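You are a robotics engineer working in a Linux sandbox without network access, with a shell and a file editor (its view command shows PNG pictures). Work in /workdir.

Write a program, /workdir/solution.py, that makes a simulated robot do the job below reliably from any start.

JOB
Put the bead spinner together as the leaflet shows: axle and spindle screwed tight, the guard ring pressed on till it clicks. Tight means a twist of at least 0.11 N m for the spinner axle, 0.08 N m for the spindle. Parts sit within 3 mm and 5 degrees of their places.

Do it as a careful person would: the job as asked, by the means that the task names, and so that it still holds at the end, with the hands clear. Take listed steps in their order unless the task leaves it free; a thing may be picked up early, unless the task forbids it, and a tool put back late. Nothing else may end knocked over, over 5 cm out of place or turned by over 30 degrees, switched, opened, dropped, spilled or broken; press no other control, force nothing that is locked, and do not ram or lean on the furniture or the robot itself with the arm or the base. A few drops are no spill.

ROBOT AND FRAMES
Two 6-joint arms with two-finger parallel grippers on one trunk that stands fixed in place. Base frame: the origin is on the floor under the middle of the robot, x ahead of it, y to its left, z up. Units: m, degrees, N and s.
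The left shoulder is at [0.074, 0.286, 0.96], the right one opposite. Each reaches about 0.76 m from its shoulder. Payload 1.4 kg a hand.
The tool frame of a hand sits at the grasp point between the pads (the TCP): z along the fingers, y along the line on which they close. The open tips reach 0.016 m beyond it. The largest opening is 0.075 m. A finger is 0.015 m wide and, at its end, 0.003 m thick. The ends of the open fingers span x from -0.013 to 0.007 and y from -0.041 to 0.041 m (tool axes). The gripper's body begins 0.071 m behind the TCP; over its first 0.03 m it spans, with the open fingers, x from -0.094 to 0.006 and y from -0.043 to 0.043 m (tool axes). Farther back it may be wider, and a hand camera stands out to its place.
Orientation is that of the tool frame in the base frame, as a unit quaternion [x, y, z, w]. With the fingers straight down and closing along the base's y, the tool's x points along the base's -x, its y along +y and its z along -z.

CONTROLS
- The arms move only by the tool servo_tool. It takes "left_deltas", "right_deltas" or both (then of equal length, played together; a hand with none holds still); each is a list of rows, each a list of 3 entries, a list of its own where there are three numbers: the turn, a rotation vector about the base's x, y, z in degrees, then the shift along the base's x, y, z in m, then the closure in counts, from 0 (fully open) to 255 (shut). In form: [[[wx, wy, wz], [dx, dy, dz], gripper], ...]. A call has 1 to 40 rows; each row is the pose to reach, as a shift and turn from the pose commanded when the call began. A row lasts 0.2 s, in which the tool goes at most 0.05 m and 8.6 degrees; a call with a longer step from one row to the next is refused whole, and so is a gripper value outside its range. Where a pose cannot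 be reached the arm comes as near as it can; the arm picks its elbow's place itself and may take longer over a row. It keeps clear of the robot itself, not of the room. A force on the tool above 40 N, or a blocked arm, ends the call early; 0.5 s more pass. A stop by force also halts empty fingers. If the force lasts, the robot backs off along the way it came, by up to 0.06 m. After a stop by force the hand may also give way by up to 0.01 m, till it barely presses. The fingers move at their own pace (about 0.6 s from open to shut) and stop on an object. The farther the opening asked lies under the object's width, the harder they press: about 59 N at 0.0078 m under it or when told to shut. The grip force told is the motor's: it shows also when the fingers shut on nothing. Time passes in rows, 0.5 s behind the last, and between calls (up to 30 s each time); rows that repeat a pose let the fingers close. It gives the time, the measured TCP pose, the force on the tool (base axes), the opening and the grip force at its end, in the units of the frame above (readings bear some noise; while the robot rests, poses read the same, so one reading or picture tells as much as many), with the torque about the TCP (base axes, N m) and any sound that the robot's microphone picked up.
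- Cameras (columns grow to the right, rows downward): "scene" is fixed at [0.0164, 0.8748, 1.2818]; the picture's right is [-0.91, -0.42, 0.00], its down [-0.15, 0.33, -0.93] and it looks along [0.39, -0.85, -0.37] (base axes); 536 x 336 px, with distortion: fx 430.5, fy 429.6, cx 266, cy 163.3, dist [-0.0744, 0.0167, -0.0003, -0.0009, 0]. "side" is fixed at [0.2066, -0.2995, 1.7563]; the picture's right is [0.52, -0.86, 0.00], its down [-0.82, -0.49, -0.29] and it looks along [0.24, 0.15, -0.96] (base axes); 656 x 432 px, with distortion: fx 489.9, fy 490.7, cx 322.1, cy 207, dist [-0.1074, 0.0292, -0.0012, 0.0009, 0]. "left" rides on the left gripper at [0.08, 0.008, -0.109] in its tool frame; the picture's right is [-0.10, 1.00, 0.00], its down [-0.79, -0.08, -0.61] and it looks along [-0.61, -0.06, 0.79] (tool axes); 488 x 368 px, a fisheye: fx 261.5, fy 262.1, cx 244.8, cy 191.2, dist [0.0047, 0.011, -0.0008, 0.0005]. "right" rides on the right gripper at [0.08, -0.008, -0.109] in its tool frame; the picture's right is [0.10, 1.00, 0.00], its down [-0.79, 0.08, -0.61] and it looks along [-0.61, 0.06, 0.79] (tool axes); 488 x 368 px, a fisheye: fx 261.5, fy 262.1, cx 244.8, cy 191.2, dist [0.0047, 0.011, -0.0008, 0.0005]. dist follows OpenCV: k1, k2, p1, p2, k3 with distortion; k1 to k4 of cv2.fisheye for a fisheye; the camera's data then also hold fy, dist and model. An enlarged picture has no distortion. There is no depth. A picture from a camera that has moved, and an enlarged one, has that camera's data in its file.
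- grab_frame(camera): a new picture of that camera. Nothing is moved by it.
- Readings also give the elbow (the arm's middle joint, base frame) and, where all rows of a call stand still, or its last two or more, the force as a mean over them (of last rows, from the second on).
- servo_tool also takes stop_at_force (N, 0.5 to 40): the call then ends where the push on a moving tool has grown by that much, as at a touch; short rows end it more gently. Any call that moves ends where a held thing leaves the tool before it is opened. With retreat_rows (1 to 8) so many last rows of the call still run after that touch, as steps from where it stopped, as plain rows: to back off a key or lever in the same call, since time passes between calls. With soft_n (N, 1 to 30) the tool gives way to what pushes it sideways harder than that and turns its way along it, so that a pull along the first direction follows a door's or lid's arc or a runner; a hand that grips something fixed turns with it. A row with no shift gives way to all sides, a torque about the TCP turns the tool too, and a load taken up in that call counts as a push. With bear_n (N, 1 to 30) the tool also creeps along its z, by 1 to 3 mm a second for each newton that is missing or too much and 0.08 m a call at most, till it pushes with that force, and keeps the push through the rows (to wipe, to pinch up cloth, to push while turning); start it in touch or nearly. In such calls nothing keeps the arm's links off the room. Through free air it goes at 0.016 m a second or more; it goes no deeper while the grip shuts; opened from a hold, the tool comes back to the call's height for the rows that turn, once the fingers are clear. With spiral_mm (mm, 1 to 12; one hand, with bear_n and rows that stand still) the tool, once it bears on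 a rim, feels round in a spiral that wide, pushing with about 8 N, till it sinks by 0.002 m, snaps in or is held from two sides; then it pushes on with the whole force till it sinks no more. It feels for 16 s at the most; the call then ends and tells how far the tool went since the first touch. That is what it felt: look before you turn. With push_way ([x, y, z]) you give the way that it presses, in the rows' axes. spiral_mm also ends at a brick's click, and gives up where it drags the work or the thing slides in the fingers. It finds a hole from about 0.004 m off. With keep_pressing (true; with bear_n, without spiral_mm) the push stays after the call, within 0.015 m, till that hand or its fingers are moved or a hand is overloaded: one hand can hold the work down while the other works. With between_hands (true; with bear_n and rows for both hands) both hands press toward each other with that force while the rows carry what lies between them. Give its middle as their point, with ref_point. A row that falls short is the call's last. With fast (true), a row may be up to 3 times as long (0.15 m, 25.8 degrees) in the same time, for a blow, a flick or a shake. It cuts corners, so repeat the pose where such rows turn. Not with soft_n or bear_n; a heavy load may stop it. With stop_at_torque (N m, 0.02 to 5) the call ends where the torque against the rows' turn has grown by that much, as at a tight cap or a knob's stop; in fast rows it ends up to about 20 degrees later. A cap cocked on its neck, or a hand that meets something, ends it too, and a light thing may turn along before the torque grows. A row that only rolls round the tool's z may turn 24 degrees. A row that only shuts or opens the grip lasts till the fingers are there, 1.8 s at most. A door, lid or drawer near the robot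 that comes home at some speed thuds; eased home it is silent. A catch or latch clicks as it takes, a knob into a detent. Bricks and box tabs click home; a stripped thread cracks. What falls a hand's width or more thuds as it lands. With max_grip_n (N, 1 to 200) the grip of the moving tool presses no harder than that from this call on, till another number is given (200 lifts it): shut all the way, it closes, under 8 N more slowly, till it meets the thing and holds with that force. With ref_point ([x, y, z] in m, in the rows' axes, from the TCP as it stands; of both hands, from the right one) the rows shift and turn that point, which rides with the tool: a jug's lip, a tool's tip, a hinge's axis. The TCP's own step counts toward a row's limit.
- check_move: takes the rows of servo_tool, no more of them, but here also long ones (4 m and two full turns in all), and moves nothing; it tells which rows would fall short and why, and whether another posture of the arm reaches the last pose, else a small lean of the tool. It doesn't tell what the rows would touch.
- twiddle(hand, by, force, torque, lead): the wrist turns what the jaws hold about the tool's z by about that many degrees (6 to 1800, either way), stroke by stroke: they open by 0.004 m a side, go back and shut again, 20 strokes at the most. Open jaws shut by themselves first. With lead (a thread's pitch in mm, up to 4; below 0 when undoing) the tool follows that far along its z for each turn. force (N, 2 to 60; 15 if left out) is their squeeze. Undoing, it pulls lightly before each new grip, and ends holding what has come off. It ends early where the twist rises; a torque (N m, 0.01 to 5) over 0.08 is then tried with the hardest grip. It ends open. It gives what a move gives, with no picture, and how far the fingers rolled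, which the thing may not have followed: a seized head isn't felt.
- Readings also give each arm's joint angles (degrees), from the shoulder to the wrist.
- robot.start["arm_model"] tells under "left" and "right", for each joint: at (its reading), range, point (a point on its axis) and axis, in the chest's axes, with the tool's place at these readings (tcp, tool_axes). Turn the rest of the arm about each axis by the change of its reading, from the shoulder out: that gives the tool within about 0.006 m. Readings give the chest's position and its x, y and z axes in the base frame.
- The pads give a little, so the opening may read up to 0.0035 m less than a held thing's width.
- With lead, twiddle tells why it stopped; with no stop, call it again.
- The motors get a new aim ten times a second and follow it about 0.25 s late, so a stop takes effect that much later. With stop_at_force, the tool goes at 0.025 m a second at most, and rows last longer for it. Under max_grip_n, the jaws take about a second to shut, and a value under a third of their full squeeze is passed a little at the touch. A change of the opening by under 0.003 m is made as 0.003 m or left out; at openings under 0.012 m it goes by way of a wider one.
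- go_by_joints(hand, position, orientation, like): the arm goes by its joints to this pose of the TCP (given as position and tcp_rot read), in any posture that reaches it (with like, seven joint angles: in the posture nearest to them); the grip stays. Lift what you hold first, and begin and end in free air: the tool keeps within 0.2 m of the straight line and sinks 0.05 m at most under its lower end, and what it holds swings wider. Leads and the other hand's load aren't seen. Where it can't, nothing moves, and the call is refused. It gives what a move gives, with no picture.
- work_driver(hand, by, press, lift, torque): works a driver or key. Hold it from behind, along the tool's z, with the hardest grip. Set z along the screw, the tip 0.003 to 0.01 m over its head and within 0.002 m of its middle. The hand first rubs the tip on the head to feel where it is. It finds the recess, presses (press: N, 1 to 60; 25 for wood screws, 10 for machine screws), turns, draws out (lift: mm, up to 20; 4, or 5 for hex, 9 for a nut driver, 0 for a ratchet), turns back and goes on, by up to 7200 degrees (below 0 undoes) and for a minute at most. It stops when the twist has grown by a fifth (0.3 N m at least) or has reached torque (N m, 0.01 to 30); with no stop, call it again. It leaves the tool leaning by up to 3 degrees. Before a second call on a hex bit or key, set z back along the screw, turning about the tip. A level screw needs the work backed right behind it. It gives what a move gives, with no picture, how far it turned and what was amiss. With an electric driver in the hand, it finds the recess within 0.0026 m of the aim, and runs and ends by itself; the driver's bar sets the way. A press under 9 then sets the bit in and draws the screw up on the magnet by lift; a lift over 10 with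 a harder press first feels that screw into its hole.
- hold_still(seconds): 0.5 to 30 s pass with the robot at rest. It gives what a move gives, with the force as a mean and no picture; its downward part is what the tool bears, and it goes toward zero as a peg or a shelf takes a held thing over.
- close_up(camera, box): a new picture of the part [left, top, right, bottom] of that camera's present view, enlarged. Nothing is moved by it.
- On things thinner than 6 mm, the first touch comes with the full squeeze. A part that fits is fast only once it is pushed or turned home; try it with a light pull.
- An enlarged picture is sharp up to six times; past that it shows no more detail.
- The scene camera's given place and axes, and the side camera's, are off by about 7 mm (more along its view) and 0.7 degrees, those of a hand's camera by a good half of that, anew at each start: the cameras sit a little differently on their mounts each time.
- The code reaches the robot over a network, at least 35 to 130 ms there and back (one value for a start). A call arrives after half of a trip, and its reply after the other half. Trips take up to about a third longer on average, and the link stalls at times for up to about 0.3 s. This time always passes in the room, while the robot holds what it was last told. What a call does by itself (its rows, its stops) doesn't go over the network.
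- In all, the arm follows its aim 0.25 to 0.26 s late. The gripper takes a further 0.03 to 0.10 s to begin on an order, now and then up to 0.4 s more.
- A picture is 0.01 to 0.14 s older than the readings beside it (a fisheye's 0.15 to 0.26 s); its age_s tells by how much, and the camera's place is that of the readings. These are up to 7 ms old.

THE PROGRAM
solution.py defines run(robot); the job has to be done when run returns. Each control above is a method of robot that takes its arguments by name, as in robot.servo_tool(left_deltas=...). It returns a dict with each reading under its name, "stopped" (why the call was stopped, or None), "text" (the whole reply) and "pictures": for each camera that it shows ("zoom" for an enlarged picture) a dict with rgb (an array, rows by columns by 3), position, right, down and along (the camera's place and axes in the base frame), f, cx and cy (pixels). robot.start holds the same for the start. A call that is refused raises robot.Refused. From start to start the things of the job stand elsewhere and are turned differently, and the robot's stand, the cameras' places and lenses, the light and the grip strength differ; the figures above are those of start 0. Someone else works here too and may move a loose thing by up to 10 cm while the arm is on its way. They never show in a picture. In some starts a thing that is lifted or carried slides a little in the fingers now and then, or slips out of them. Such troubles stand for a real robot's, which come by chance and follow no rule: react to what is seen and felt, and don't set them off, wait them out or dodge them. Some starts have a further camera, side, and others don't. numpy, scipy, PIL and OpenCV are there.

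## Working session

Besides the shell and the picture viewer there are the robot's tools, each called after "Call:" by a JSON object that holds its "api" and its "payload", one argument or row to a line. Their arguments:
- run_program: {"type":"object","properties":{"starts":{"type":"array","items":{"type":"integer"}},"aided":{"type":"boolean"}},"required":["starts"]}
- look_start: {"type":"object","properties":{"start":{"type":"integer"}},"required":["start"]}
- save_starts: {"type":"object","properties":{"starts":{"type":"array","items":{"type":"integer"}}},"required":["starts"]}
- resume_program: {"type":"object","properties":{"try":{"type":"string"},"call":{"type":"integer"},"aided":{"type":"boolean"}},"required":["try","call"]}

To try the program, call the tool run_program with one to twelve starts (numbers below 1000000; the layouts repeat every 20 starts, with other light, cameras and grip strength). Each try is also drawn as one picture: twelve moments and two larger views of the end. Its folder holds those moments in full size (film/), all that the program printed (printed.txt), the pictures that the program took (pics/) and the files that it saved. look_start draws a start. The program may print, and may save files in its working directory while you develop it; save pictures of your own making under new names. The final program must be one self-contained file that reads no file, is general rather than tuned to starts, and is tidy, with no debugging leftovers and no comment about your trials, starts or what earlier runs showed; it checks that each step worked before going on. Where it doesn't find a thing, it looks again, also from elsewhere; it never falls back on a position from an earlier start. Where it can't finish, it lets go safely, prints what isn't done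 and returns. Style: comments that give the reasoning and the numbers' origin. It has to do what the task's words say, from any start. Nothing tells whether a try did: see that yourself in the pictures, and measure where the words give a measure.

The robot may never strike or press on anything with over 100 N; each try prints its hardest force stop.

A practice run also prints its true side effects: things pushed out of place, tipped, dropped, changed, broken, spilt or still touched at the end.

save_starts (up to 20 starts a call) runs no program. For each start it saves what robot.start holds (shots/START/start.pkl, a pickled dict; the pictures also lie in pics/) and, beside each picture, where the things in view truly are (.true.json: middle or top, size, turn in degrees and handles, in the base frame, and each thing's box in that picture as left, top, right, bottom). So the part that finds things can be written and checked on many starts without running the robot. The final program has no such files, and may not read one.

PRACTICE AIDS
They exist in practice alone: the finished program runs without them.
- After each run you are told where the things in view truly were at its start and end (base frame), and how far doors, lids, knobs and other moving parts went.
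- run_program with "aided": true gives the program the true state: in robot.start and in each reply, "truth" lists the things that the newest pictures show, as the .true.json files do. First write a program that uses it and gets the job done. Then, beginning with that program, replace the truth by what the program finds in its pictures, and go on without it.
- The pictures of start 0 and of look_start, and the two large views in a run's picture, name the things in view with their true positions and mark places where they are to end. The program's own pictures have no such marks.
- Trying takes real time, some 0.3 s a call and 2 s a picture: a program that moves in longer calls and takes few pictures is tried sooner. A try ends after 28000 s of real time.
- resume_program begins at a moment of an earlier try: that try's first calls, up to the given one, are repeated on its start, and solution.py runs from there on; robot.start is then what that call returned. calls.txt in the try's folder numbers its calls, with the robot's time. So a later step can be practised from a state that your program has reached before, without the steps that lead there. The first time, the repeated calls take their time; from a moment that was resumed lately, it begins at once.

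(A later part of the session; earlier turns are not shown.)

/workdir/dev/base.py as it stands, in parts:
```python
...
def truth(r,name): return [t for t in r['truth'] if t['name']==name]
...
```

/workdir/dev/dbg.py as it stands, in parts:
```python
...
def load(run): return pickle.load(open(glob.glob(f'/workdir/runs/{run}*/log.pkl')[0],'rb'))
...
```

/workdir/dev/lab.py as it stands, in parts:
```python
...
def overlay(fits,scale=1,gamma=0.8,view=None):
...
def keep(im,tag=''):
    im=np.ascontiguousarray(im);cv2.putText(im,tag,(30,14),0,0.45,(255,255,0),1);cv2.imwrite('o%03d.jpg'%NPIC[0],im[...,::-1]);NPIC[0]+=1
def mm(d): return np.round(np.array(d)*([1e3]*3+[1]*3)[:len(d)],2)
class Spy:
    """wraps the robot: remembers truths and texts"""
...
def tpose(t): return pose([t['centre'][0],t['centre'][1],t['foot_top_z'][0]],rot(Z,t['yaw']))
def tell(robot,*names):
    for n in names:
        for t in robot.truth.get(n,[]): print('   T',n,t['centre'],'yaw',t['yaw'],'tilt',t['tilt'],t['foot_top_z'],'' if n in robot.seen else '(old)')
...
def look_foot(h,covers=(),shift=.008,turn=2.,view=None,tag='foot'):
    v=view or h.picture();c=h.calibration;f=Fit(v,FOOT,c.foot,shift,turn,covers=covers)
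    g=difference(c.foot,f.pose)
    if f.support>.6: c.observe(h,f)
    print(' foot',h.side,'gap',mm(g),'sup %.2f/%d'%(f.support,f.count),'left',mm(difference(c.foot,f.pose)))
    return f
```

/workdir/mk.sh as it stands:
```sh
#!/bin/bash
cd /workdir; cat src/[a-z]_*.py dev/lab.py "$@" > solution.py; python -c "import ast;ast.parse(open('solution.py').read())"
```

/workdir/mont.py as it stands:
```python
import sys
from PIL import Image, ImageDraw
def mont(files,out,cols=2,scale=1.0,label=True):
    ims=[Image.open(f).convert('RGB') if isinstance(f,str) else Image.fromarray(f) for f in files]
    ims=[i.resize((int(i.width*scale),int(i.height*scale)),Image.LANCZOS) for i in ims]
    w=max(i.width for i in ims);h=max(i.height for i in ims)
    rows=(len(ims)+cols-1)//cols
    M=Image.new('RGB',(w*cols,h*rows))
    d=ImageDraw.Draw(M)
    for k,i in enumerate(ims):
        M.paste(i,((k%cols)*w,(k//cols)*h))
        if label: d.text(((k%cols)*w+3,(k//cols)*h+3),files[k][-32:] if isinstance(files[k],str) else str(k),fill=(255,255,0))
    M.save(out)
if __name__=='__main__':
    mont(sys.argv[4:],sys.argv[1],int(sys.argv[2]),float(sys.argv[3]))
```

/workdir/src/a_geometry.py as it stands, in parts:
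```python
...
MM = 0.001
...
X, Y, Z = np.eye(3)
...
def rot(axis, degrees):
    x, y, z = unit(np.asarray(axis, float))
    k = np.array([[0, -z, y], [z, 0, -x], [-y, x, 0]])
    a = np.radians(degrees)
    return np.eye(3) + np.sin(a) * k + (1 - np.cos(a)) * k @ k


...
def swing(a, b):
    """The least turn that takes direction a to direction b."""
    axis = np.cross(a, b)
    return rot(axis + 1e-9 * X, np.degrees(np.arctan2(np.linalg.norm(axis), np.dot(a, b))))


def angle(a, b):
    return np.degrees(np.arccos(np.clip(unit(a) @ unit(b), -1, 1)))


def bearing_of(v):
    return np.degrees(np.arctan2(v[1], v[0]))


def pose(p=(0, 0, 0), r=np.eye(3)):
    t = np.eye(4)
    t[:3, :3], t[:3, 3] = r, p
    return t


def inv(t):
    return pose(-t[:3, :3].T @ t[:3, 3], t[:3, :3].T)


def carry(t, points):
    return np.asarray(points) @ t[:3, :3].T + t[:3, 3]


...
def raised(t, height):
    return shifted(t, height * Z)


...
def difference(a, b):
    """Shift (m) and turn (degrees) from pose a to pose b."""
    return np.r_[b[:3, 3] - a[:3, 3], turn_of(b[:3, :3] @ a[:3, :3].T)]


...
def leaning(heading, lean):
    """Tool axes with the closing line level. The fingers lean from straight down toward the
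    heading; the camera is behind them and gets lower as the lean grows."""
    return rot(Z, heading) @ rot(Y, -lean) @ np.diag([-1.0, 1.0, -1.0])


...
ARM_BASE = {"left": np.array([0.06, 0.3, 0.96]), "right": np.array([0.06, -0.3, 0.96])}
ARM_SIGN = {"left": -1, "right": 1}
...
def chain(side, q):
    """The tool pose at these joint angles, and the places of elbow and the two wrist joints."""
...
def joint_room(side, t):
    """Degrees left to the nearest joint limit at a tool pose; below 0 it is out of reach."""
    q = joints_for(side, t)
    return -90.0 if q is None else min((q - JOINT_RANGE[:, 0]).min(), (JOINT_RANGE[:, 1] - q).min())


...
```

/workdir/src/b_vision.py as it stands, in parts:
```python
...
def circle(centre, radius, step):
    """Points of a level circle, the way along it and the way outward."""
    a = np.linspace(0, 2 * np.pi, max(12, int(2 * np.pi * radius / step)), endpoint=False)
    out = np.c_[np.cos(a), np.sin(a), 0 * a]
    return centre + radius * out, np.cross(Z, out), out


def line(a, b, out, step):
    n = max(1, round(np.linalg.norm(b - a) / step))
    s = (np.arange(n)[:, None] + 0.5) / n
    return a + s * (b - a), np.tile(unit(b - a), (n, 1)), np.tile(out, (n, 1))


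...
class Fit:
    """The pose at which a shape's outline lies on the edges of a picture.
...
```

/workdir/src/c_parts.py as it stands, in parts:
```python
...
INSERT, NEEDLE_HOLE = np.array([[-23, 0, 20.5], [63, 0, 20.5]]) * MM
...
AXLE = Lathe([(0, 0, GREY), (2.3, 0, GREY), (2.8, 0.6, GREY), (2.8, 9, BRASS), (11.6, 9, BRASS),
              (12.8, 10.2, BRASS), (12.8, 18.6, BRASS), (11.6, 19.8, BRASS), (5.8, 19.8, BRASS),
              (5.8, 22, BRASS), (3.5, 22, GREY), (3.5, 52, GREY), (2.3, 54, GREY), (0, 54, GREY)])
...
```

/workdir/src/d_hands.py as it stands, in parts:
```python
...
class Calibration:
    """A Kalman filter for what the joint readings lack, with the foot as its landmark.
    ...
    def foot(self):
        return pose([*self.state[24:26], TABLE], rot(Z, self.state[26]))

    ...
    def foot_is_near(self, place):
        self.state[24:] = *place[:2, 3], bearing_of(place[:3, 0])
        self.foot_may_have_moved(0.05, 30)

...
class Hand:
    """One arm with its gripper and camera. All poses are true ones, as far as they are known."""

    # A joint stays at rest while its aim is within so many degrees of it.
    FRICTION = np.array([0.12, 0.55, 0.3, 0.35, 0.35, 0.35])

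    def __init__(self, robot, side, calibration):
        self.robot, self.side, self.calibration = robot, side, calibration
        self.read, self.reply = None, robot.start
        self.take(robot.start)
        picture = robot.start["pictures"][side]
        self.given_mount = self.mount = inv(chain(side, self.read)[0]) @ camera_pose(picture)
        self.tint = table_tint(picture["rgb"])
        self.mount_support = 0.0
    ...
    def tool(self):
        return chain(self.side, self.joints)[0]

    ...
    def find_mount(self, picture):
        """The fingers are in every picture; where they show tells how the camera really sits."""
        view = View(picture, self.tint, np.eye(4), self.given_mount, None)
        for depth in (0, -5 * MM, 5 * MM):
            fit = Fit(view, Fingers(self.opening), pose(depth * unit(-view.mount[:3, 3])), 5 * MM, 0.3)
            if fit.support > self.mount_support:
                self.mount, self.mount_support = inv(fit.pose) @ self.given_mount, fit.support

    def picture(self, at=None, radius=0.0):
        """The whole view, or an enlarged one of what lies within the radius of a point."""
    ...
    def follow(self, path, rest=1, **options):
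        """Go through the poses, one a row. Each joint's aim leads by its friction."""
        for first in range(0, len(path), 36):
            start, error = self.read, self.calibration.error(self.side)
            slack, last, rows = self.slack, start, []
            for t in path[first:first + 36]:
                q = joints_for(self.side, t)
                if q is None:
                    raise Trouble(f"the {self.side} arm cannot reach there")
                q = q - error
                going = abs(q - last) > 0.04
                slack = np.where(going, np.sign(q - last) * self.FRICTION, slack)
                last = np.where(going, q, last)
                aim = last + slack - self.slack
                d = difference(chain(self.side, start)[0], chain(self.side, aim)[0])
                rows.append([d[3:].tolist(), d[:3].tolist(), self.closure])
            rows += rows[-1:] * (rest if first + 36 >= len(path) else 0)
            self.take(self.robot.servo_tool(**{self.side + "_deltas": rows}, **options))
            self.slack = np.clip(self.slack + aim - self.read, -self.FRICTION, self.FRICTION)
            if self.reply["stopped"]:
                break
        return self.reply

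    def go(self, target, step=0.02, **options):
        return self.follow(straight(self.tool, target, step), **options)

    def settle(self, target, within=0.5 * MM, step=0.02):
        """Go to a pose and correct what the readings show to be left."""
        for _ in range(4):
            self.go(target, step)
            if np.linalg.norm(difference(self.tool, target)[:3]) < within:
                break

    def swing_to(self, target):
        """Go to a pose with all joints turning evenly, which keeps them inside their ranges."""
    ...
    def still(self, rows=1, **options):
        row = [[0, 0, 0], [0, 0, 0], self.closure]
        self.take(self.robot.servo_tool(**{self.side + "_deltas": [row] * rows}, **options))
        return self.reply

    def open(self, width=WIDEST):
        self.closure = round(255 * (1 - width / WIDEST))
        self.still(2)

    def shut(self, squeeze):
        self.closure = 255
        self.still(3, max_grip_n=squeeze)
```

Call:
{"api": "run_program", "payload": {
  "starts": [22,31],
  "aided": true
}}

```text
start 22: the program ran to its end; ended at 106 s after 88 calls; force stops 0; side effects: none; picture: runs/009_start22/film.png
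truly, at the start (base frame, m): spinner foot middle [0.369, -0.037, 0.75], turned -72.0 degrees; ball bearing middle [0.358, -0.206, 0.768], turned 94.0 degrees; ball bearing middle [0.274, -0.211, 0.768], turned 94.0 degrees; spacer sleeve middle [0.316, -0.209, 0.773], turned 94.0 degrees; spinner bowl middle [0.431, 0.178, 0.77], turned 86.0 degrees; beading needle middle [0.445, -0.203, 0.796], turned 114.0 degrees; spinner axle middle [0.324, -0.274, 0.753], turned 11.0 degrees; guard ring middle [0.287, 0.155, 0.752], turned 90.0 degrees; spindle middle [0.237, -0.042, 0.75], turned 90.0 degrees; peg block middle [0.364, -0.206, 0.755], turned -86.0 degrees; brake cheek middle [0.308, -0.415, 0.774], turned -93.0 degrees; coil bridge middle [0.453, -0.375, 0.779], turned 3.0 degrees; plain cheek middle [0.378, -0.415, 0.771], turned -86.0 degrees; brake cheek middle [0.308, -0.495, 0.774], turned -87.0 degrees; plain cheek middle [0.378, -0.495, 0.771], turned -94.0 degrees; coil bridge middle [0.453, -0.485, 0.779], turned -3.0 degrees
truly, at the end (base frame, m): spinner foot middle [0.369, -0.037, 0.75], turned -72.0 degrees; ball bearing middle [0.358, -0.206, 0.768], turned 94.0 degrees; ball bearing middle [0.274, -0.211, 0.768], turned 94.0 degrees; spacer sleeve middle [0.316, -0.209, 0.773], turned 94.0 degrees; spinner bowl middle [0.431, 0.178, 0.77], turned 86.0 degrees; beading needle middle [0.445, -0.203, 0.796], turned 114.0 degrees; spinner axle middle [0.324, -0.274, 0.753], turned 11.0 degrees; guard ring middle [0.287, 0.155, 0.752], turned 90.0 degrees; spindle middle [0.237, -0.042, 0.75], turned 90.0 degrees; peg block middle [0.364, -0.206, 0.755], turned -86.0 degrees; leaflet middle [0.597, -0.02, 0.873], turned -90.0 degrees; coil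 bridge middle [0.453, -0.375, 0.779], turned 3.0 degrees; plain cheek middle [0.378, -0.415, 0.771], turned -86.0 degrees; brake cheek middle [0.308, -0.415, 0.774], turned -93.0 degrees; coil bridge middle [0.453, -0.485, 0.779], turned -3.0 degrees; plain cheek middle [0.378, -0.495, 0.771], turned -94.0 degrees

start 31: the program ran to its end; ended at 108 s after 88 calls; force stops 0; side effects: none; picture: runs/009_start31/film.png
truly, at the start (base frame, m): spinner foot middle [0.417, -0.059, 0.75], turned -83.0 degrees; ball bearing middle [0.333, -0.209, 0.768], turned 93.0 degrees; ball bearing middle [0.249, -0.213, 0.768], turned 93.0 degrees; spacer sleeve middle [0.291, -0.211, 0.773], turned 93.0 degrees; spinner bowl middle [0.419, 0.128, 0.77], turned -89.0 degrees; beading needle middle [0.42, -0.207, 0.796], turned 113.0 degrees; spinner axle middle [0.277, -0.007, 0.753], turned -166.0 degrees; guard ring middle [0.291, 0.118, 0.752], turned 84.0 degrees; spindle middle [0.292, -0.095, 0.75], turned 106.0 degrees; peg block middle [0.339, -0.208, 0.755], turned -87.0 degrees; coil bridge middle [0.453, -0.425, 0.779], turned 3.0 degrees; leaflet middle [0.597, -0.07, 0.873], turned -90.0 degrees; brake cheek middle [0.308, -0.465, 0.774], turned -93.0 degrees; plain cheek middle [0.378, -0.465, 0.771], turned -86.0 degrees; brake cheek middle [0.308, -0.545, 0.774], turned -87.0 degrees; plain cheek middle [0.378, -0.545, 0.771], turned -94.0 degrees
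truly, at the end (base frame, m): spinner foot middle [0.417, -0.059, 0.75], turned -83.0 degrees; ball bearing middle [0.333, -0.209, 0.768], turned 93.0 degrees; ball bearing middle [0.249, -0.213, 0.768], turned 93.0 degrees; spacer sleeve middle [0.291, -0.211, 0.773], turned 93.0 degrees; spinner bowl middle [0.419, 0.128, 0.77], turned -89.0 degrees; beading needle middle [0.42, -0.207, 0.796], turned 113.0 degrees; spinner axle middle [0.277, -0.007, 0.753], turned -166.0 degrees; guard ring middle [0.291, 0.118, 0.752], turned 84.0 degrees; spindle middle [0.292, -0.095, 0.75], turned 106.0 degrees; peg block middle [0.339, -0.208, 0.755], turned -87.0 degrees; leaflet middle [0.597, -0.07, 0.873], turned -90.0 degrees; coil bridge middle [0.453, -0.425, 0.779], turned 3.0 degrees; plain cheek middle [0.378, -0.465, 0.771], turned -86.0 degrees; brake cheek middle [0.308, -0.465, 0.774], turned -93.0 degrees; coil bridge middle [0.453, -0.535, 0.779], turned -3.0 degrees; plain cheek middle [0.378, -0.545, 0.771], turned -94.0 degrees
```

```bash
cd /workdir; python - <<'E'
import pickle,numpy as np
import matplotlib; matplotlib.use('Agg'); import matplotlib.pyplot as P
fig,ax=P.subplots(4,6,figsize=(15,8))
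for r,s in enumerate((22,31)):
    o=pickle.load(open(f'runs/009_start{s}/id.pkl','rb'));c=np.array([x[0] for x in o]);q=np.array([x[1] for x in o]);n=len(o)-36
    for j in range(6):
        ax[2*r,j].plot(c[:n,j],(c-q)[:n,j],'.-');ax[2*r,j].grid()
        dq=np.diff(q[:,j]);e=(c-q)[1:,j]
        ax[2*r+1,j].plot(dq[n-1:n+15],e[n-1:n+15],'r.');ax[2*r+1,j].plot(dq[n+15:n+31],e[n+15:n+31],'b.');ax[2*r+1,j].grid()
    print(q[-5:].round(2))
P.tight_layout();P.savefig('v/id.png',dpi=80)
E
```

```text
Traceback (most recent call last):
  File "<stdin>", line 2, in <module>
ModuleNotFoundError: No module named 'matplotlib'
```

View /workdir/v/id.png

```text
The path /workdir/v/id.png does not exist. Please provide a valid path.
```

```bash
cd /workdir; cat > dev/plot.py <<'E'
import numpy as np,cv2
def panel(series,w=240,h=170,title=''):
    im=np.full((h,w,3),255,np.uint8);X=np.concatenate([s[0] for s in series]);Y=np.concatenate([s[1] for s in series])
    x0,x1,y0,y1=X.min(),X.max()+1e-9,Y.min(),Y.max()+1e-9
    f=lambda x,y:(int(8+(x-x0)/(x1-x0)*(w-16)),int(h-16-(y-y0)/(y1-y0)*(h-32)))
    cv2.line(im,f(x0,0),f(x1,0),(200,200,200));cv2.line(im,f(0,y0),f(0,y1),(200,200,200))
    for x,y,col,ln in series:
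        p=[f(a,b) for a,b in zip(x,y)]
        for a in p: cv2.circle(im,a,2,col,-1)
        if ln:
            for a,b in zip(p,p[1:]): cv2.line(im,a,b,col)
    cv2.putText(im,'%s y %.2f..%.2f'%(title,y0,y1),(2,11),0,.38,(0,0,0));cv2.putText(im,'x %.2f..%.2f'%(x0,x1),(2,h-3),0,.38,(0,0,0));cv2.rectangle(im,(0,0),(w-1,h-1),(0,0,0))
    return im
def grid(rows,out): cv2.imwrite(out,np.vstack([np.hstack(r) for r in rows])[...,::-1])
E
python - <<'E'
import pickle,sys;sys.path.insert(0,'dev')
from plot import *
rows=[]
for r,s in enumerate((22,31)):
    o=pickle.load(open(f'runs/009_start{s}/id.pkl','rb'));c=np.array([x[0] for x in o]);q=np.array([x[1] for x in o]);n=len(o)-36
    rows.append([panel([(c[:n,j],(c-q)[:n,j],(0,0,0),1)],200) for j in range(6)])
    dq=np.diff(q,axis=0);e=(c-q)[1:]
    rows.append([panel([(dq[n-1:n+15,j],e[n-1:n+15,j],(255,0,0),0),(dq[n+15:n+31,j],e[n+15:n+31,j],(0,0,255),0)],200) for j in range(6)])
    print(q[-5:].round(2))
grid(rows,'v/id.png')
E
```

```text
[[ 0.95  0.37 -0.33  1.01  0.58 -0.28]
 [ 0.95  0.37 -0.33  1.01  0.58 -0.28]
 [ 0.96  0.35 -0.3   1.    0.58 -0.27]
 [ 0.96  0.33 -0.28  1.    0.59 -0.27]
 [ 0.96  0.35 -0.27  0.97  0.59 -0.27]]
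[[ 0.84 -0.01  0.33  0.46  0.45 -0.38]
 [ 0.85 -0.03  0.35  0.46  0.45 -0.37]
 [ 0.85 -0.02  0.36  0.44  0.45 -0.37]
 [ 0.86 -0.03  0.39  0.43  0.46 -0.36]
 [ 0.86 -0.03  0.39  0.43  0.46 -0.36]]
```

View /workdir/v/id.png

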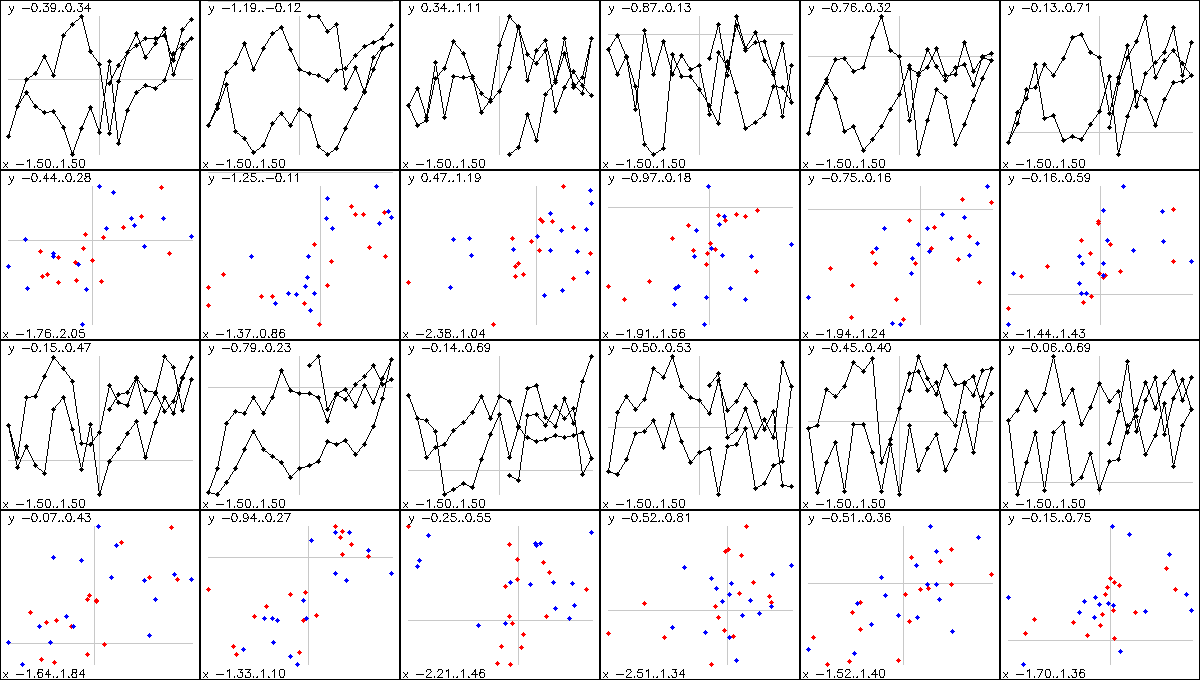

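```bash
cd /workdir; python - <<'E'
import pickle,numpy as np
np.set_printoptions(precision=2,suppress=True,linewidth=170,formatter={'float':lambda x:'%6.2f'%x})
o=pickle.load(open(f'runs/009_start31/id.pkl','rb'));c=np.array([x[0] for x in o]);q=np.array([x[1] for x in o]);n=len(o)-36
for i in range(1,50): print('%5.2f'%c[i,0],q[i]-q[i-1],(c-q)[i],o[i][4])
E
```

```text
 0.30 [  0.08   0.08   0.18   0.07  -0.06  -0.02] [  0.30   0.23  -0.06   0.40   0.40   0.38] [ -0.20   0.60  -0.20]
 0.45 [  0.14   0.54  -0.24   0.62   0.29  -0.13] [  0.31  -0.16   0.33  -0.07   0.26   0.66] [ -0.10  -0.30   1.40]
 0.60 [  0.08   0.03   0.14   0.09   0.25   0.53] [  0.37  -0.04   0.34  -0.02   0.17   0.28] [  0.20  -0.60  -0.10]
 0.75 [  0.21   0.12   0.22  -0.00  -0.03  -0.02] [  0.31  -0.02   0.27   0.14   0.34   0.44] [ -0.40   0.20   0.20]
 0.90 [  0.16   0.28   0.04   0.36   0.27   0.02] [  0.31  -0.14   0.38  -0.08   0.23   0.57] [  0.00  -1.20   0.10]
 1.05 [  0.24  -0.01   0.22   0.02   0.14   0.46] [  0.22   0.02   0.31   0.05   0.23   0.26] [ -0.40  -1.60   1.10]
 1.20 [  0.10   0.28   0.09   0.28   0.22  -0.04] [  0.27  -0.11   0.37  -0.08   0.16   0.46] [ -0.20  -0.60   0.30]
 1.35 [  0.04  -0.02   0.54  -0.41  -0.00   0.05] [  0.37   0.06  -0.02   0.48   0.31   0.56] [  0.10  -0.40   1.80]
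 1.50 [  0.06   0.01   0.05   0.33   0.13   0.31] [  0.46   0.21   0.08   0.30   0.33   0.40] [  0.60   0.50   0.80]
 1.35 [ -0.06   0.14  -0.30   0.41   0.03  -0.06] [  0.37  -0.08   0.23  -0.25   0.15   0.31] [ -0.20  -0.10  -0.10]
 1.20 [  0.01   0.06  -0.13  -0.12   0.19   0.07] [  0.21  -0.29   0.21  -0.28  -0.19   0.09] [ -1.00  -1.10   0.30]
 1.05 [ -0.22  -0.01  -0.14  -0.01  -0.40  -0.49] [  0.28  -0.43   0.20  -0.42   0.06   0.43] [ -0.90   0.50  -0.80]
 0.90 [ -0.04  -0.08  -0.16  -0.12   0.08   0.02] [  0.17  -0.49   0.21  -0.46  -0.17   0.26] [ -0.20   0.60   0.50]
 0.75 [  0.01  -0.25  -0.12  -0.59  -0.02  -0.05] [  0.01  -0.39   0.19  -0.01  -0.30   0.16] [ -3.10  -2.40  -0.80]
 0.60 [ -0.31  -0.12  -0.14  -0.03  -0.37  -0.35] [  0.18  -0.42   0.18  -0.13  -0.08   0.36] [  0.50   0.50  -0.80]
 0.45 [ -0.09  -0.17  -0.17  -0.14  -0.07  -0.10] [  0.12  -0.40   0.20  -0.14  -0.16   0.31] [  0.20   1.00  -0.70]
 0.30 [ -0.09  -0.01  -0.21   0.21  -0.02   0.03] [  0.06  -0.54   0.26  -0.50  -0.30   0.13] [  0.40   0.70  -0.30]
 0.15 [ -0.09  -0.12   0.03  -0.49  -0.43  -0.14] [ -0.00  -0.58   0.08  -0.16  -0.02   0.11] [ -1.80  -1.20   1.60]
 0.00 [ -0.00  -0.13  -0.40  -0.12   0.27   0.00] [ -0.15  -0.60   0.33  -0.19  -0.45  -0.04] [  3.00   1.90  -1.60]
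-0.15 [ -0.46  -0.08  -0.03  -0.07  -0.46  -0.35] [  0.16  -0.67   0.22  -0.27  -0.14   0.16] [  2.50   2.80  -1.10]
-0.30 [  0.05  -0.26   0.00  -0.31   0.14  -0.02] [ -0.04  -0.55   0.07  -0.11  -0.43   0.03] [ -0.10   0.90  -0.50]
-0.45 [ -0.33  -0.19   0.01  -0.36  -0.39  -0.12] [  0.14  -0.51  -0.10   0.10  -0.19  -0.01] [ -0.70   0.60  -0.20]
-0.60 [ -0.29  -0.20  -0.17   0.10  -0.32  -0.48] [  0.28  -0.46  -0.07  -0.16  -0.02   0.33] [ -1.00   0.50   0.20]
-0.75 [ -0.09  -0.28  -0.11  -0.36  -0.15  -0.10] [  0.23  -0.33  -0.11   0.05  -0.02   0.27] [ -0.40   0.10  -1.60]
-0.90 [  0.13  -0.01  -0.12  -0.07   0.27   0.17] [ -0.06  -0.46  -0.14  -0.03  -0.43  -0.04] [ -0.70  -0.10   0.30]
-1.05 [ -0.19  -0.01  -0.53  -0.13  -0.45  -0.47] [ -0.02  -0.60   0.24  -0.05  -0.13   0.27] [  5.20   2.10   0.40]
-1.20 [ -0.23  -0.05  -0.22   0.04  -0.03   0.01] [  0.06  -0.70   0.30  -0.24  -0.25   0.11] [  0.70   1.40   0.40]
-1.35 [ -0.06  -0.06  -0.16  -0.03   0.03   0.02] [ -0.03  -0.79   0.32  -0.36  -0.44  -0.06] [  0.00   0.30  -2.00]
-1.50 [ -0.34  -0.16  -0.28  -0.17  -0.55  -0.55] [  0.16  -0.77   0.45  -0.33  -0.04   0.34] [  0.40   0.10  -0.90]
-1.35 [  0.29  -0.03   0.29  -0.29   0.13   0.10] [  0.01  -0.60   0.31   0.11  -0.02   0.39] [ -0.10   0.00   1.90]
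-1.20 [ -0.12  -0.18   0.39   0.03  -0.07   0.05] [  0.28  -0.27   0.08   0.23   0.20   0.49] [  0.40   0.50   0.00]
-1.05 [  0.15   0.06   0.09   0.25   0.19   0.25] [  0.29  -0.18   0.14   0.13   0.16   0.39] [ -0.20  -0.90   0.90]
-0.90 [  0.06   0.17   0.13   0.08   0.09   0.06] [  0.38  -0.20   0.16   0.20   0.22   0.48] [ -1.30  -0.80   0.10]
-0.75 [  0.07   0.03   0.07  -0.09   0.01  -0.05] [  0.46  -0.07   0.24   0.44   0.36   0.69] [  0.50  -0.70   0.50]
-0.60 [  0.20   0.27   0.10   0.22   0.20   0.41] [  0.41  -0.20   0.29   0.37   0.31   0.42] [ -0.10  -0.30   0.10]
-0.45 [  0.21   0.03   0.09  -0.01   0.07   0.07] [  0.35  -0.08   0.35   0.53   0.39   0.50] [ -0.70  -0.10   0.80]
-0.30 [  0.42  -0.05   0.05   0.38   0.79   0.34] [  0.08   0.12   0.45   0.31  -0.25   0.32] [ -0.40  -0.60   1.20]
-0.15 [  0.15   0.29   0.29   0.23   0.01   0.06] [  0.07  -0.02   0.31   0.22  -0.11   0.41] [ -1.90  -1.70  -0.10]
-0.00 [  0.10   0.17   0.01   0.17  -0.04   0.02] [  0.13  -0.05   0.45   0.20   0.08   0.54] [  0.20  -0.10   1.10]
 0.15 [ -0.06   0.15   0.18   0.25  -0.07   0.25] [  0.34  -0.05   0.41   0.10   0.30   0.44] [  0.50   0.20   0.00]
 0.30 [  0.23   0.18   0.30  -0.10   0.14   0.10] [  0.26  -0.08   0.26   0.35   0.31   0.49] [  0.00  -0.50   0.30]
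 0.45 [  0.16   0.33  -0.08   0.38   0.26   0.37] [  0.24  -0.25   0.49   0.13   0.19   0.27] [  3.20   0.10  -0.70]
 0.60 [  0.03  -0.05   0.13   0.09   0.11   0.02] [  0.37  -0.05   0.51   0.19   0.24   0.40] [  1.10  -0.50   0.20]
 0.75 [  0.30   0.19   0.34   0.02   0.33   0.00] [  0.21  -0.09   0.32   0.31   0.05   0.54] [  0.50  -0.30   0.00]
 0.90 [  0.06   0.04   0.21   0.27   0.23   0.29] [  0.30   0.02   0.26   0.19  -0.02   0.40] [ -0.60  -0.50   0.40]
 1.05 [ -0.02   0.09  -0.02   0.36  -0.11   0.01] [  0.47   0.08   0.43  -0.02   0.24   0.54] [ -0.20  -0.90  -0.20]
 1.20 [  0.20   0.07   0.30   0.01   0.11   0.09] [  0.41   0.16   0.28   0.12   0.27   0.60] [ -0.30  -1.20   0.20]
 1.35 [  0.34   0.29  -0.10   0.70   0.33   0.31] [  0.22   0.02   0.53  -0.43   0.09   0.44] [ -0.90  -0.80   0.00]
 1.50 [  0.01   0.11  -0.00   0.16   0.07   0.02] [  0.36   0.06   0.69  -0.44   0.18   0.57] [ -0.10   0.40   0.10]
```

```bash
cd /workdir; cat > /tmp/a.py <<'E'
for f in('src/a_geometry.py',): exec(open(f).read())
import pickle
np.set_printoptions(precision=2,suppress=True,linewidth=170,formatter={'float':lambda x:'%6.2f'%x})
o=pickle.load(open(f'runs/009_start31/id.pkl','rb'));c=np.array([x[0] for x in o]);q=np.array([x[1] for x in o]);n=len(o)-36
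q0=np.delete(o[0][5],2)-q[0]
for i in list(range(9,30))+list(range(n,n+36)):
    d=difference(chain('right',q0+q[i])[0],chain('right',q0+c[i])[0])*[1e3,1e3,1e3,1,1,1]
    m=difference(chain('right',q0+c[i-1])[0],chain('right',q0+c[i])[0])*[1e3,1e3,1e3,1,1,1]
    print(i,'cmd',m[:3],'lag',d,'jr',np.delete(o[i][5],2)-q0-q[i])
E
python /tmp/a.py
```

```text
9 cmd [ -1.97  -0.37  -1.87] lag [ -2.98   0.98  -2.06  -0.35   0.47  -0.05] jr [  0.08   0.09   0.05  -0.06   0.09   0.03]
10 cmd [  1.97   0.37   1.87] lag [ -1.30   1.74  -0.29   0.07  -0.08   0.02] jr [  0.04   0.06   0.15  -0.17  -0.04   0.20]
11 cmd [  1.97   0.35   1.89] lag [ -0.63   1.90   1.10   0.36  -0.22   0.23] jr [  0.03   0.00   0.09  -0.05  -0.03   0.03]
12 cmd [  1.96   0.34   1.91] lag [  0.13   2.33   2.20   0.46  -0.48  -0.12] jr [  0.06   0.01   0.13  -0.13   0.06   0.12]
13 cmd [  1.96   0.32   1.92] lag [  0.39   2.26   2.62   0.60  -0.51   0.04] jr [ -0.01  -0.00   0.09  -0.12  -0.01   0.09]
14 cmd [  1.95   0.31   1.94] lag [ -0.86   0.77   1.46   0.40  -0.03   0.04] jr [  0.09  -0.05   0.11  -0.13   0.11   0.14]
15 cmd [  1.94   0.29   1.96] lag [ -0.62   1.56   1.92   0.41  -0.21  -0.08] jr [ -0.00  -0.04   0.15  -0.10   0.08   0.09]
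16 cmd [  1.94   0.28   1.97] lag [ -0.68   1.34   1.69   0.43  -0.16  -0.05] jr [  0.09   0.04   0.03   0.14   0.14   0.20]
17 cmd [  1.93   0.26   1.99] lag [  0.56   1.81   2.88   0.65  -0.55   0.11] jr [  0.08   0.04   0.13  -0.16   0.06   0.16]
18 cmd [  1.92   0.25   2.01] lag [  0.98   0.66   3.48   0.38  -0.54  -0.09] jr [  0.07  -0.04   0.11  -0.07   0.09   0.10]
19 cmd [  1.92   0.23   2.02] lag [ -0.40   0.10   2.30   0.52  -0.24   0.13] jr [ -0.03  -0.01   0.11  -0.05  -0.09  -0.00]
20 cmd [  1.91   0.22   2.04] lag [  0.01   1.82   3.54   0.51  -0.54   0.11] jr [  0.03   0.07   0.04  -0.08   0.07   0.05]
21 cmd [  1.90   0.21   2.06] lag [  0.41   1.33   3.39   0.60  -0.36   0.18] jr [ -0.02   0.03   0.04   0.03  -0.07  -0.04]
22 cmd [  1.89   0.19   2.07] lag [  0.30   1.82   3.66   0.37  -0.39   0.25] jr [  0.01   0.03   0.03  -0.02  -0.08   0.08]
23 cmd [  1.89   0.18   2.09] lag [  0.59   2.80   3.65   0.49  -0.51   0.03] jr [  0.01   0.03   0.10  -0.02  -0.06   0.06]
24 cmd [  1.88   0.16   2.10] lag [  0.07   2.07   2.65   0.33  -0.26   0.02] jr [  0.10   0.01   0.02   0.04   0.09   0.16]
25 cmd [  1.87   0.15   2.12] lag [  1.14   1.52   3.87   0.57  -0.42   0.24] jr [ -0.03   0.03  -0.06   0.10  -0.08  -0.01]
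26 cmd [  1.86   0.13   2.14] lag [ -0.50   0.25   2.70   0.42  -0.24  -0.16] jr [  0.05   0.04   0.06   0.04  -0.02   0.16]
27 cmd [  1.85   0.12   2.15] lag [ -0.45   1.17   3.36   0.52  -0.45   0.13] jr [ -0.02  -0.01   0.18  -0.10   0.00   0.05]
28 cmd [  1.84   0.10   2.17] lag [  0.10   1.18   4.12   0.64  -0.61   0.29] jr [  0.04   0.05   0.04  -0.07  -0.03   0.03]
29 cmd [  1.83   0.09   2.18] lag [ -0.97   1.17   3.20   0.50  -0.47  -0.08] jr [  0.08   0.01   0.13  -0.20   0.12   0.18]
50 cmd [ 18.15   3.85  15.41] lag [ -1.62   1.24  -0.07   0.45  -0.08   0.18] jr [  0.11  -0.01   0.08  -0.06   0.07   0.06]
51 cmd [  3.18   4.22   6.83] lag [ -0.94   2.26   1.25   0.27  -0.23  -0.04] jr [  0.01   0.12  -0.07   0.05  -0.02   0.05]
52 cmd [  0.24  -4.39  -4.37] lag [ -0.40   0.87  -0.82   0.23   0.45   0.20] jr [ -0.04  -0.03   0.20  -0.18  -0.05  -0.02]
53 cmd [ -1.03  -4.36   2.89] lag [ -0.72   0.62   1.37   0.42  -0.17  -0.31] jr [ -0.00   0.02   0.11  -0.09  -0.04   0.05]
54 cmd [ -5.77  13.25  -4.26] lag [ -1.50   3.16  -1.19   0.25   0.20   0.18] jr [  0.04  -0.02   0.10  -0.03   0.05   0.09]
55 cmd [  2.06 -10.68   6.04] lag [ -1.04  -0.41   1.75   0.01  -0.16  -0.19] jr [  0.07  -0.01   0.02   0.00   0.09   0.03]
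56 cmd [ 10.24  -3.74  -1.09] lag [  1.30  -0.14   0.45   0.09  -0.25  -0.29] jr [ -0.03   0.04   0.06  -0.08   0.07   0.06]
57 cmd [-12.22   4.55  -2.79] lag [ -3.62   0.79   1.07   0.11   0.34   0.30] jr [  0.04   0.01   0.04   0.04  -0.11   0.03]
58 cmd [ -0.22  -5.43  -7.46] lag [ -2.54   0.16  -0.49  -0.01   0.74  -0.07] jr [  0.05   0.12  -0.12   0.16   0.11   0.11]
59 cmd [  2.10  -4.20   8.50] lag [ -1.43  -0.83   2.41   0.14  -0.23  -0.13] jr [  0.06   0.01   0.16  -0.16   0.11   0.12]
60 cmd [  3.72   3.29   4.45] lag [ -0.11   1.36   4.35   0.39  -0.60   0.16] jr [  0.02   0.03   0.02   0.03  -0.02   0.20]
61 cmd [ -8.58   0.36 -12.48] lag [ -3.60   1.31  -1.72   0.23   0.91   0.13] jr [  0.07   0.07   0.07  -0.01  -0.01   0.04]
62 cmd [  7.77  13.10   9.85] lag [  0.57   2.41   4.03   0.46  -0.44  -0.04] jr [  0.01  -0.04   0.11  -0.16   0.13   0.07]
63 cmd [ -3.04  -5.12  -8.90] lag [ -2.47   0.18  -1.67  -0.27   0.63   0.16] jr [  0.01   0.04   0.01   0.03   0.07   0.08]
64 cmd [  0.15   3.50  10.70] lag [ -2.21   1.28   3.22   0.55  -0.09   0.05] jr [ -0.01  -0.02   0.15  -0.00   0.06   0.12]
65 cmd [  7.12   2.35   4.67] lag [  1.11   2.04   3.49   0.69  -0.24   0.10] jr [ -0.07   0.03   0.08  -0.04  -0.05   0.01]
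66 cmd [ -1.74 -14.62  -9.90] lag [ -1.73  -0.88  -2.01  -0.08   0.66  -0.22] jr [  0.09  -0.02   0.05  -0.08   0.08   0.14]
67 cmd [ -8.38   9.72  -3.95] lag [ -2.22   1.13   0.15   0.02   0.33   0.14] jr [ -0.01   0.03  -0.06   0.13  -0.03   0.15]
68 cmd [  8.41  10.42  14.42] lag [ -1.80   2.25   3.86   0.81  -0.35  -0.06] jr [  0.07  -0.03   0.05  -0.00   0.08   0.07]
69 cmd [  0.02  -9.39  -1.41] lag [ -2.48   0.66   2.15   0.09  -0.19  -0.01] jr [  0.06  -0.07   0.12   0.02   0.06   0.10]
70 cmd [ -6.68  -4.04 -15.16] lag [ -2.27   1.21  -0.40   0.04   0.20   0.05] jr [  0.02   0.03   0.05   0.04   0.02   0.04]
71 cmd [ 11.69  -1.13  15.74] lag [  0.13   1.39   5.03   0.82  -0.28  -0.48] jr [  0.06  -0.01   0.06  -0.01   0.10   0.20]
72 cmd [-18.51   4.36 -17.15] lag [ -3.28   1.23  -2.31   0.06   0.76   0.15] jr [ -0.08   0.04   0.06  -0.05  -0.18   0.03]
73 cmd [ 14.43   4.05  14.55] lag [ -0.54   1.80   1.43   0.49  -0.33   0.48] jr [ -0.03   0.11   0.04  -0.02   0.00  -0.03]
74 cmd [ -3.86  -7.82  -8.42] lag [ -2.81  -1.23  -1.38  -0.19   0.35  -0.12] jr [  0.07  -0.10   0.11  -0.05   0.00   0.13]
75 cmd [ -4.62  10.27   5.55] lag [ -2.22   1.14   1.86   0.22   0.05   0.14] jr [  0.04  -0.02   0.08  -0.04   0.03  -0.03]
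76 cmd [  7.52 -11.77   0.96] lag [ -0.31   0.09   2.33   0.27  -0.28  -0.15] jr [  0.08   0.01   0.04  -0.04   0.11   0.09]
77 cmd [ -3.83   5.83  -6.15] lag [ -1.24   0.21  -1.82   0.03   0.24   0.21] jr [  0.05   0.07   0.05  -0.08   0.09   0.01]
78 cmd [ -0.39 -10.92  -7.71] lag [ -1.84  -0.21  -1.22  -0.05   0.46  -0.17] jr [  0.00   0.08   0.02  -0.02   0.01   0.11]
79 cmd [ 10.58   5.89  16.49] lag [ -1.25   1.69   3.95   0.13  -0.59   0.03] jr [  0.04   0.01   0.15  -0.08   0.08   0.09]
80 cmd [-11.63   8.16  -3.33] lag [ -2.88   1.25   1.03   0.44   0.17   0.20] jr [ -0.01  -0.01   0.11  -0.10   0.10   0.14]
81 cmd [ -4.93  -3.69  -4.41] lag [ -2.21   1.15   1.12   0.25  -0.15  -0.37] jr [  0.08   0.00   0.15  -0.13   0.01   0.11]
82 cmd [  0.00   0.00   0.00] lag [ -2.11   1.15   1.12   0.25  -0.15  -0.37] jr [  0.07   0.02   0.12  -0.12   0.00   0.11]
83 cmd [  0.00   0.00   0.00] lag [ -2.11   1.15   1.22   0.25  -0.15  -0.37] jr [  0.07  -0.09   0.11  -0.10   0.00   0.11]
84 cmd [  0.00   0.00   0.00] lag [ -2.01   1.15   1.22   0.25  -0.15  -0.37] jr [  0.07  -0.08   0.09  -0.10  -0.00   0.10]
85 cmd [  0.00   0.00   0.00] lag [ -2.01   1.15   1.22   0.25  -0.15  -0.37] jr [  0.07  -0.08   0.09  -0.10  -0.00   0.10]
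```

```bash
cd /workdir; python - <<'E'
s=open('src/d_hands.py').read()
s=s.replace("""    # A joint stays at rest while its aim is within so many degrees of it.
    FRICTION = np.array([0.12, 0.55, 0.3, 0.35, 0.35, 0.35])
""","""    # A moving joint trails its aim by so many degrees.
    FRICTION = np.array([0.1, 0.38, 0.08, 0.18, 0.2, 0.15])
""")
s=s.replace("""                going = abs(q - last) > 0.04
                slack = np.where(going, np.sign(q - last) * self.FRICTION, slack)
                last = np.where(going, q, last)
                aim = last + slack - self.slack
""","""                trail = np.sign(q - last) * self.FRICTION
                slack, last = trail + (slack - trail) * np.exp(-abs(q - last) / 0.15), q
                aim = q + slack - self.slack
""")
s=s.replace("""            self.slack = np.clip(self.slack + aim - self.read, -self.FRICTION, self.FRICTION)
""","""            # About half of a small miss is chance and is not worth correcting.
            self.slack = slack + 0.4 * np.clip(last - self.read, -0.4, 0.4)
""")
s=s.replace("""        for _ in range(4):
            self.go(target, step)
            if np.linalg.norm(difference(self.tool, target)[:3]) < within:
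                break
""","""        for _ in range(4):
            self.go(target, step)
            if np.linalg.norm(difference(self.tool, target)[:3] * [1, 1, 0.5]) < within:
                break
""").replace("within=0.5 * MM","within=1.0 * MM")
open('src/d_hands.py','w').write(s)
E
cat >> dev/lab.py <<'E'
def lying(shape,centre,heading,dip=0):
    r=rot(Z,heading)@rot(Y,90+dip);return pose(np.array(centre)-r@shape.middle,r)
def relie(shape,p):
    a=p[:3,2];return lying(shape,carry(p,shape.middle),bearing_of(a),np.degrees(np.arcsin(-a[2])))
def arm_dir(side,p): return bearing_of(p-ARM_BASE[side])
def calib(robot,hands,cal):
    cal.foot_is_near(tpose(robot.truth['spinner foot'][0]));F=cal.foot[:3,3]
    for h in hands:
        a=arm_dir(h.side,F)
        for hd,ln,up in((0,15,.17),(-40,30,.13),(40,30,.13)):
            r=leaning(a+hd,ln);T=pose(F+up*Z-(.03+ln*.001)*rot(Z,a+hd)@X,r)
            if joint_room(h.side,T)<3: print('skip');continue
            h.swing_to(T);v=h.picture();h.find_mount(v.lens);v.mount=h.mount;f=look_foot(h,shift=.02,turn=4,view=v)
        if len(hands)>1: park(h)
def park(h): h.swing_to(pose([.22,.42*-ARM_SIGN[h.side],.98],leaning(-30*ARM_SIGN[h.side],0)))
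def said(h,tag=''):
    t=[l for l in h.reply['text'].split('\n') if not l.startswith(('left_','right_','chest','t:','left joints','right joints'))]
    print(tag,'t',h.reply['t'],'p',mm(h.tool[:3,3]),'F',h.force,'Tq',h.reply[h.side+'_wrist_torque'],'w',h.opening,'g',h.reply[h.side+'_grip_force'],h.reply['stopped'] or '',' | '.join(t))
E
cat > dev/x3.py <<'E'
def run(robot):
    robot=Spy(robot);cal=Calibration();R=Hand(robot,'right',cal);L=Hand(robot,'left',cal)
    park(L);calib(robot,[R],cal)
    c=np.array(robot.truth['spinner axle'][0]['centre']);PHI=67
    def grasp(P): return P@pose([0,0,.040],leaning(0,PHI))@pose([0,0,-.009])
    P=lying(AXLE,c,-30);T=grasp(P);print('room',joint_room('right',T))
    R.swing_to(raised(T,.09));R.open(.035)
    for up,sh in((.06,.008),(.025,.003)):
        R.settle(raised(grasp(P),up));v=R.picture(carry(P,AXLE.middle),.045)
        f=Fit(v,AXLE,P,[sh,sh,.0015],[1,1,sh*1e3]);print('axle',mm(difference(P,f.pose)),f.support);P=relie(AXLE,f.pose);keep(overlay([f]))
    T=grasp(P);R.go(T,.006);said(R,'down');print(mm(difference(T,R.tool)))
    G=inv(R.tool)@P
    R.shut(30);said(R,'shut');R.go(raised(R.tool,.10));said(R,'up')
    hole=carry(cal.foot,INSERT);hd=arm_dir('right',hole)+20
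    def place(up): 
        r=leaning(hd,PHI);a=r@G[:3,2];r=swing(a,Z)@r;return pose(hole+up*Z-r@G[:3,3],r)
    print('room',joint_room('right',place(0)));R.swing_to(place(.07))
    for up in(.03,.01):
        R.settle(place(up));v=R.picture(carry(R.tool@G,AXLE.middle),.045)
        f=Fit(v,AXLE,R.tool@G,.002,3);G2=inv(R.tool)@f.pose;print('in hand',mm(difference(G,G2)),f.support);G=G2;keep(overlay([f]))
        f=look_foot(R,covers=[(AXLE,R.tool@G)]);keep(overlay([f]));hole=carry(cal.foot,INSERT)
        tell(robot,'spinner axle','spinner foot');print('est axle',mm(carry(R.tool@G,AXLE.middle)),'tilt',angle((R.tool@G)[:3,2],Z),'foot',cal.state[24:])
    R.settle(place(.003));said(R,'hover');R.picture();tell(robot,'spinner axle')
    pickle.dump(dict(cal=cal,G=G,R={k:getattr(R,k) for k in('mount','given_mount','tint','closure','slack','mount_support')}),open('state.pkl','wb'))
    R.go(place(-.006),.002,stop_at_force=6);said(R,'touch');keep(R.picture(hole,.04).lens['rgb']);tell(robot,'spinner axle','spinner foot')
    R.still(5,bear_n=6,spiral_mm=4,push_way=[0,0,-1]);said(R,'spiral');keep(R.picture(hole,.04).lens['rgb']);tell(robot,'spinner axle','spinner foot')
E
./mk.sh dev/x3.py
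```

```text
(no output)
```

Call:
{"api": "run_program", "payload": {
  "starts": [10],
  "aided": true
}}

```text
start 10: the program crashed; ended at 44 s after 30 calls; force stops 0; side effects: sp axle is still touched; picture: runs/010_start10/film.png
truly, at the start (base frame, m): spinner foot middle [0.464, -0.097, 0.75], turned -87.0 degrees; ball bearing middle [0.388, -0.274, 0.768], turned 91.0 degrees; ball bearing middle [0.304, -0.276, 0.768], turned 91.0 degrees; spacer sleeve middle [0.346, -0.275, 0.773], turned 91.0 degrees; spinner bowl middle [0.459, 0.086, 0.77], turned 88.0 degrees; beading needle middle [0.476, -0.275, 0.796], turned 111.0 degrees; spinner axle middle [0.335, -0.083, 0.753], turned -11.0 degrees; guard ring middle [0.331, 0.064, 0.752], turned -84.0 degrees; spindle middle [0.296, -0.159, 0.75], turned -178.0 degrees; peg block middle [0.394, -0.274, 0.755], turned -89.0 degrees; brake cheek middle [0.358, -0.465, 0.774], turned -93.0 degrees; plain cheek middle [0.428, -0.465, 0.771], turned -86.0 degrees; coil bridge middle [0.503, -0.425, 0.779], turned 3.0 degrees; leaflet middle [0.64, -0.075, 0.873], turned -90.0 degrees; brake cheek middle [0.358, -0.545, 0.774], turned -87.0 degrees; plain cheek middle [0.428, -0.545, 0.771], turned -94.0 degrees
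truly, at the end (base frame, m): spinner foot middle [0.464, -0.097, 0.75], turned -87.0 degrees; ball bearing middle [0.388, -0.274, 0.768], turned 91.0 degrees; ball bearing middle [0.304, -0.276, 0.768], turned 91.0 degrees; spacer sleeve middle [0.346, -0.275, 0.773], turned 91.0 degrees; spinner bowl middle [0.459, 0.086, 0.77], turned 88.0 degrees; beading needle middle [0.476, -0.275, 0.796], turned 111.0 degrees; spinner axle middle [0.467, -0.072, 0.791], turned -133.0 degrees; guard ring middle [0.331, 0.064, 0.752], turned -84.0 degrees; spindle middle [0.296, -0.159, 0.75], turned -178.0 degrees; leaflet middle [0.64, -0.075, 0.873], turned -90.0 degrees; peg block middle [0.394, -0.274, 0.755], turned -89.0 degrees; coil bridge middle [0.503, -0.425, 0.779], turned 3.0 degrees; plain cheek middle [0.428, -0.465, 0.771], turned -86.0 degrees; brake cheek middle [0.358, -0.465, 0.774], turned -93.0 degrees
ht gap [ 0.67  9.46  4.12  0.43 -0.2  -1.12] sup 0.91/150 left [-0.03 -0.02  0.05 -0.02  0.04 -0.  ]
 foot right gap [-1.46 -0.69 -3.3   2.62  0.7  -0.27] sup 0.96/166 left [-0.16 -0.07  0.34  0.5   0.35  0.18]
 foot right gap [ 6.   -0.04  0.93  1.87 -0.56  0.63] sup 0.91/162 left [ 0.57  0.91 -1.28  1.08  0.28  0.36]
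room 34.39178700358592
axle [-3.54 -4.41  2.47  0.39  0.7   0.96] 0.6153846153846154
axle [ 1.09 -0.72  1.26  0.29  0.52 -0.02] 0.7044534412955465
down t 27.1 p [346.75 -97.18 764.54] F [-1.4 -0.6  1.5] Tq [0.02, 0.04, 0.02] w 0.0349 g 0.1  
[-0.62 -1.32  0.59  0.23  0.29 -0.08]
shut t 29.2 p [348.17 -96.59 763.33] F [-0.7  0.2 -0.1] Tq [-0.04, -0.03, -0.02] w 0.0067 g 40.4  
up t 31.4 p [347.33 -95.86 862.98] F [ 0.5 -1.2 -0.9] Tq [0.03, -0.06, 0.0] w 0.0067 g 39.9  
room 32.327792669563905
in hand [ 0.68 -1.02 -0.73  0.03  0.23 -0.06] 0.8186528497409327
 foot right gap [ 0.24 -1.56  1.1   0.24 -0.56  0.09] sup 0.86/147 left [ 0.05 -0.09 -0.05  0.18 -0.14  0.1 ]
   T spinner axle [0.466, -0.073, 0.815] yaw -133.0 tilt 1 [0.787, 0.842] 
   T spinner foot [0.464, -0.097, 0.75] yaw -87.0 tilt 0 [0.74, 0.761] 
est axle [464.55 -80.47 814.33] tilt 0.6869839138508168 foot [  0.46  -0.1  -87.22]
in hand [ 0.04  0.05 -0.15 -0.06  0.1   0.14] 0.8031088082901554
 foot right gap [ 0.75  1.38  0.46  0.17 -0.51 -0.04] sup 0.71/174 left [ 0.04  0.14 -0.08  0.05 -0.18 -0.07]
   T spinner axle [0.465, -0.073, 0.797] yaw -133.0 tilt 1 [0.769, 0.824] 
   T spinner foot [0.464, -0.097, 0.75] yaw -87.0 tilt 0 [0.74, 0.761] 
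est axle [462.85 -82.48 796.49] tilt 0.5745384857365683 foot [  0.46  -0.1  -87.34]
hover t 43.9 p [458.07 -86.32 808.73] F [ 0.  -0.2 -0.1] Tq [-0.04, 0.05, 0.0] w 0.0067 g 40.0  
   T spinner axle [0.467, -0.072, 0.791] yaw -133.0 tilt 0 [0.764, 0.818] 
Traceback (most recent call last):
  File "solution.py", line 776, in run
    pickle.dump(dict(cal=cal,G=G,R={k:getattr(R,k) for k in('mount','given_mount','tint','closure','slack','mount_support')}),open('state.pkl','wb'))
    ~~~~~~~~~~~^^^^^^^^^^^^^^^^^^^^^^^^^^^^^^^^^^^^^^^^^^^^^^^^^^^^^^^^^^^^^^^^^^^^^^^^^^^^^^^^^^^^^^^^^^^^^^^^^^^^^^^^^^^^^^^^^^^^^^^^^^^^^^^^^^^^^^
_pickle.PicklingError: Can't pickle <class '<run_path>.Calibration'>: import of module '<run_path>' failed
```

```bash
cd /workdir; cat > ov.sh <<'E'
#!/bin/bash
# ov.sh run out cols scale idx...
cd /workdir; d=$(ls -d runs/$1* | head -1); o=$2; c=$3; s=$4; shift 4
python mont.py v/$o.png $c $s $(for i in "$@"; do printf "$d/o%03d.jpg " $i; done) >/dev/null
E
chmod +x ov.sh; ./ov.sh 010 a1 3 0.85 0 1 2 3 4 5; head -3 runs/010_start10/printed.txt
```

```text
 foot right gap [ 0.67  9.46  4.12  0.43 -0.2  -1.12] sup 0.91/150 left [-0.03 -0.02  0.05 -0.02  0.04 -0.  ]
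 foot right gap [-1.46 -0.69 -3.3   2.62  0.7  -0.27] sup 0.96/166 left [-0.16 -0.07  0.34  0.5   0.35  0.18]
 foot right gap [ 6.   -0.04  0.93  1.87 -0.56  0.63] sup 0.91/162 left [ 0.57  0.91 -1.28  1.08  0.28  0.36]
```

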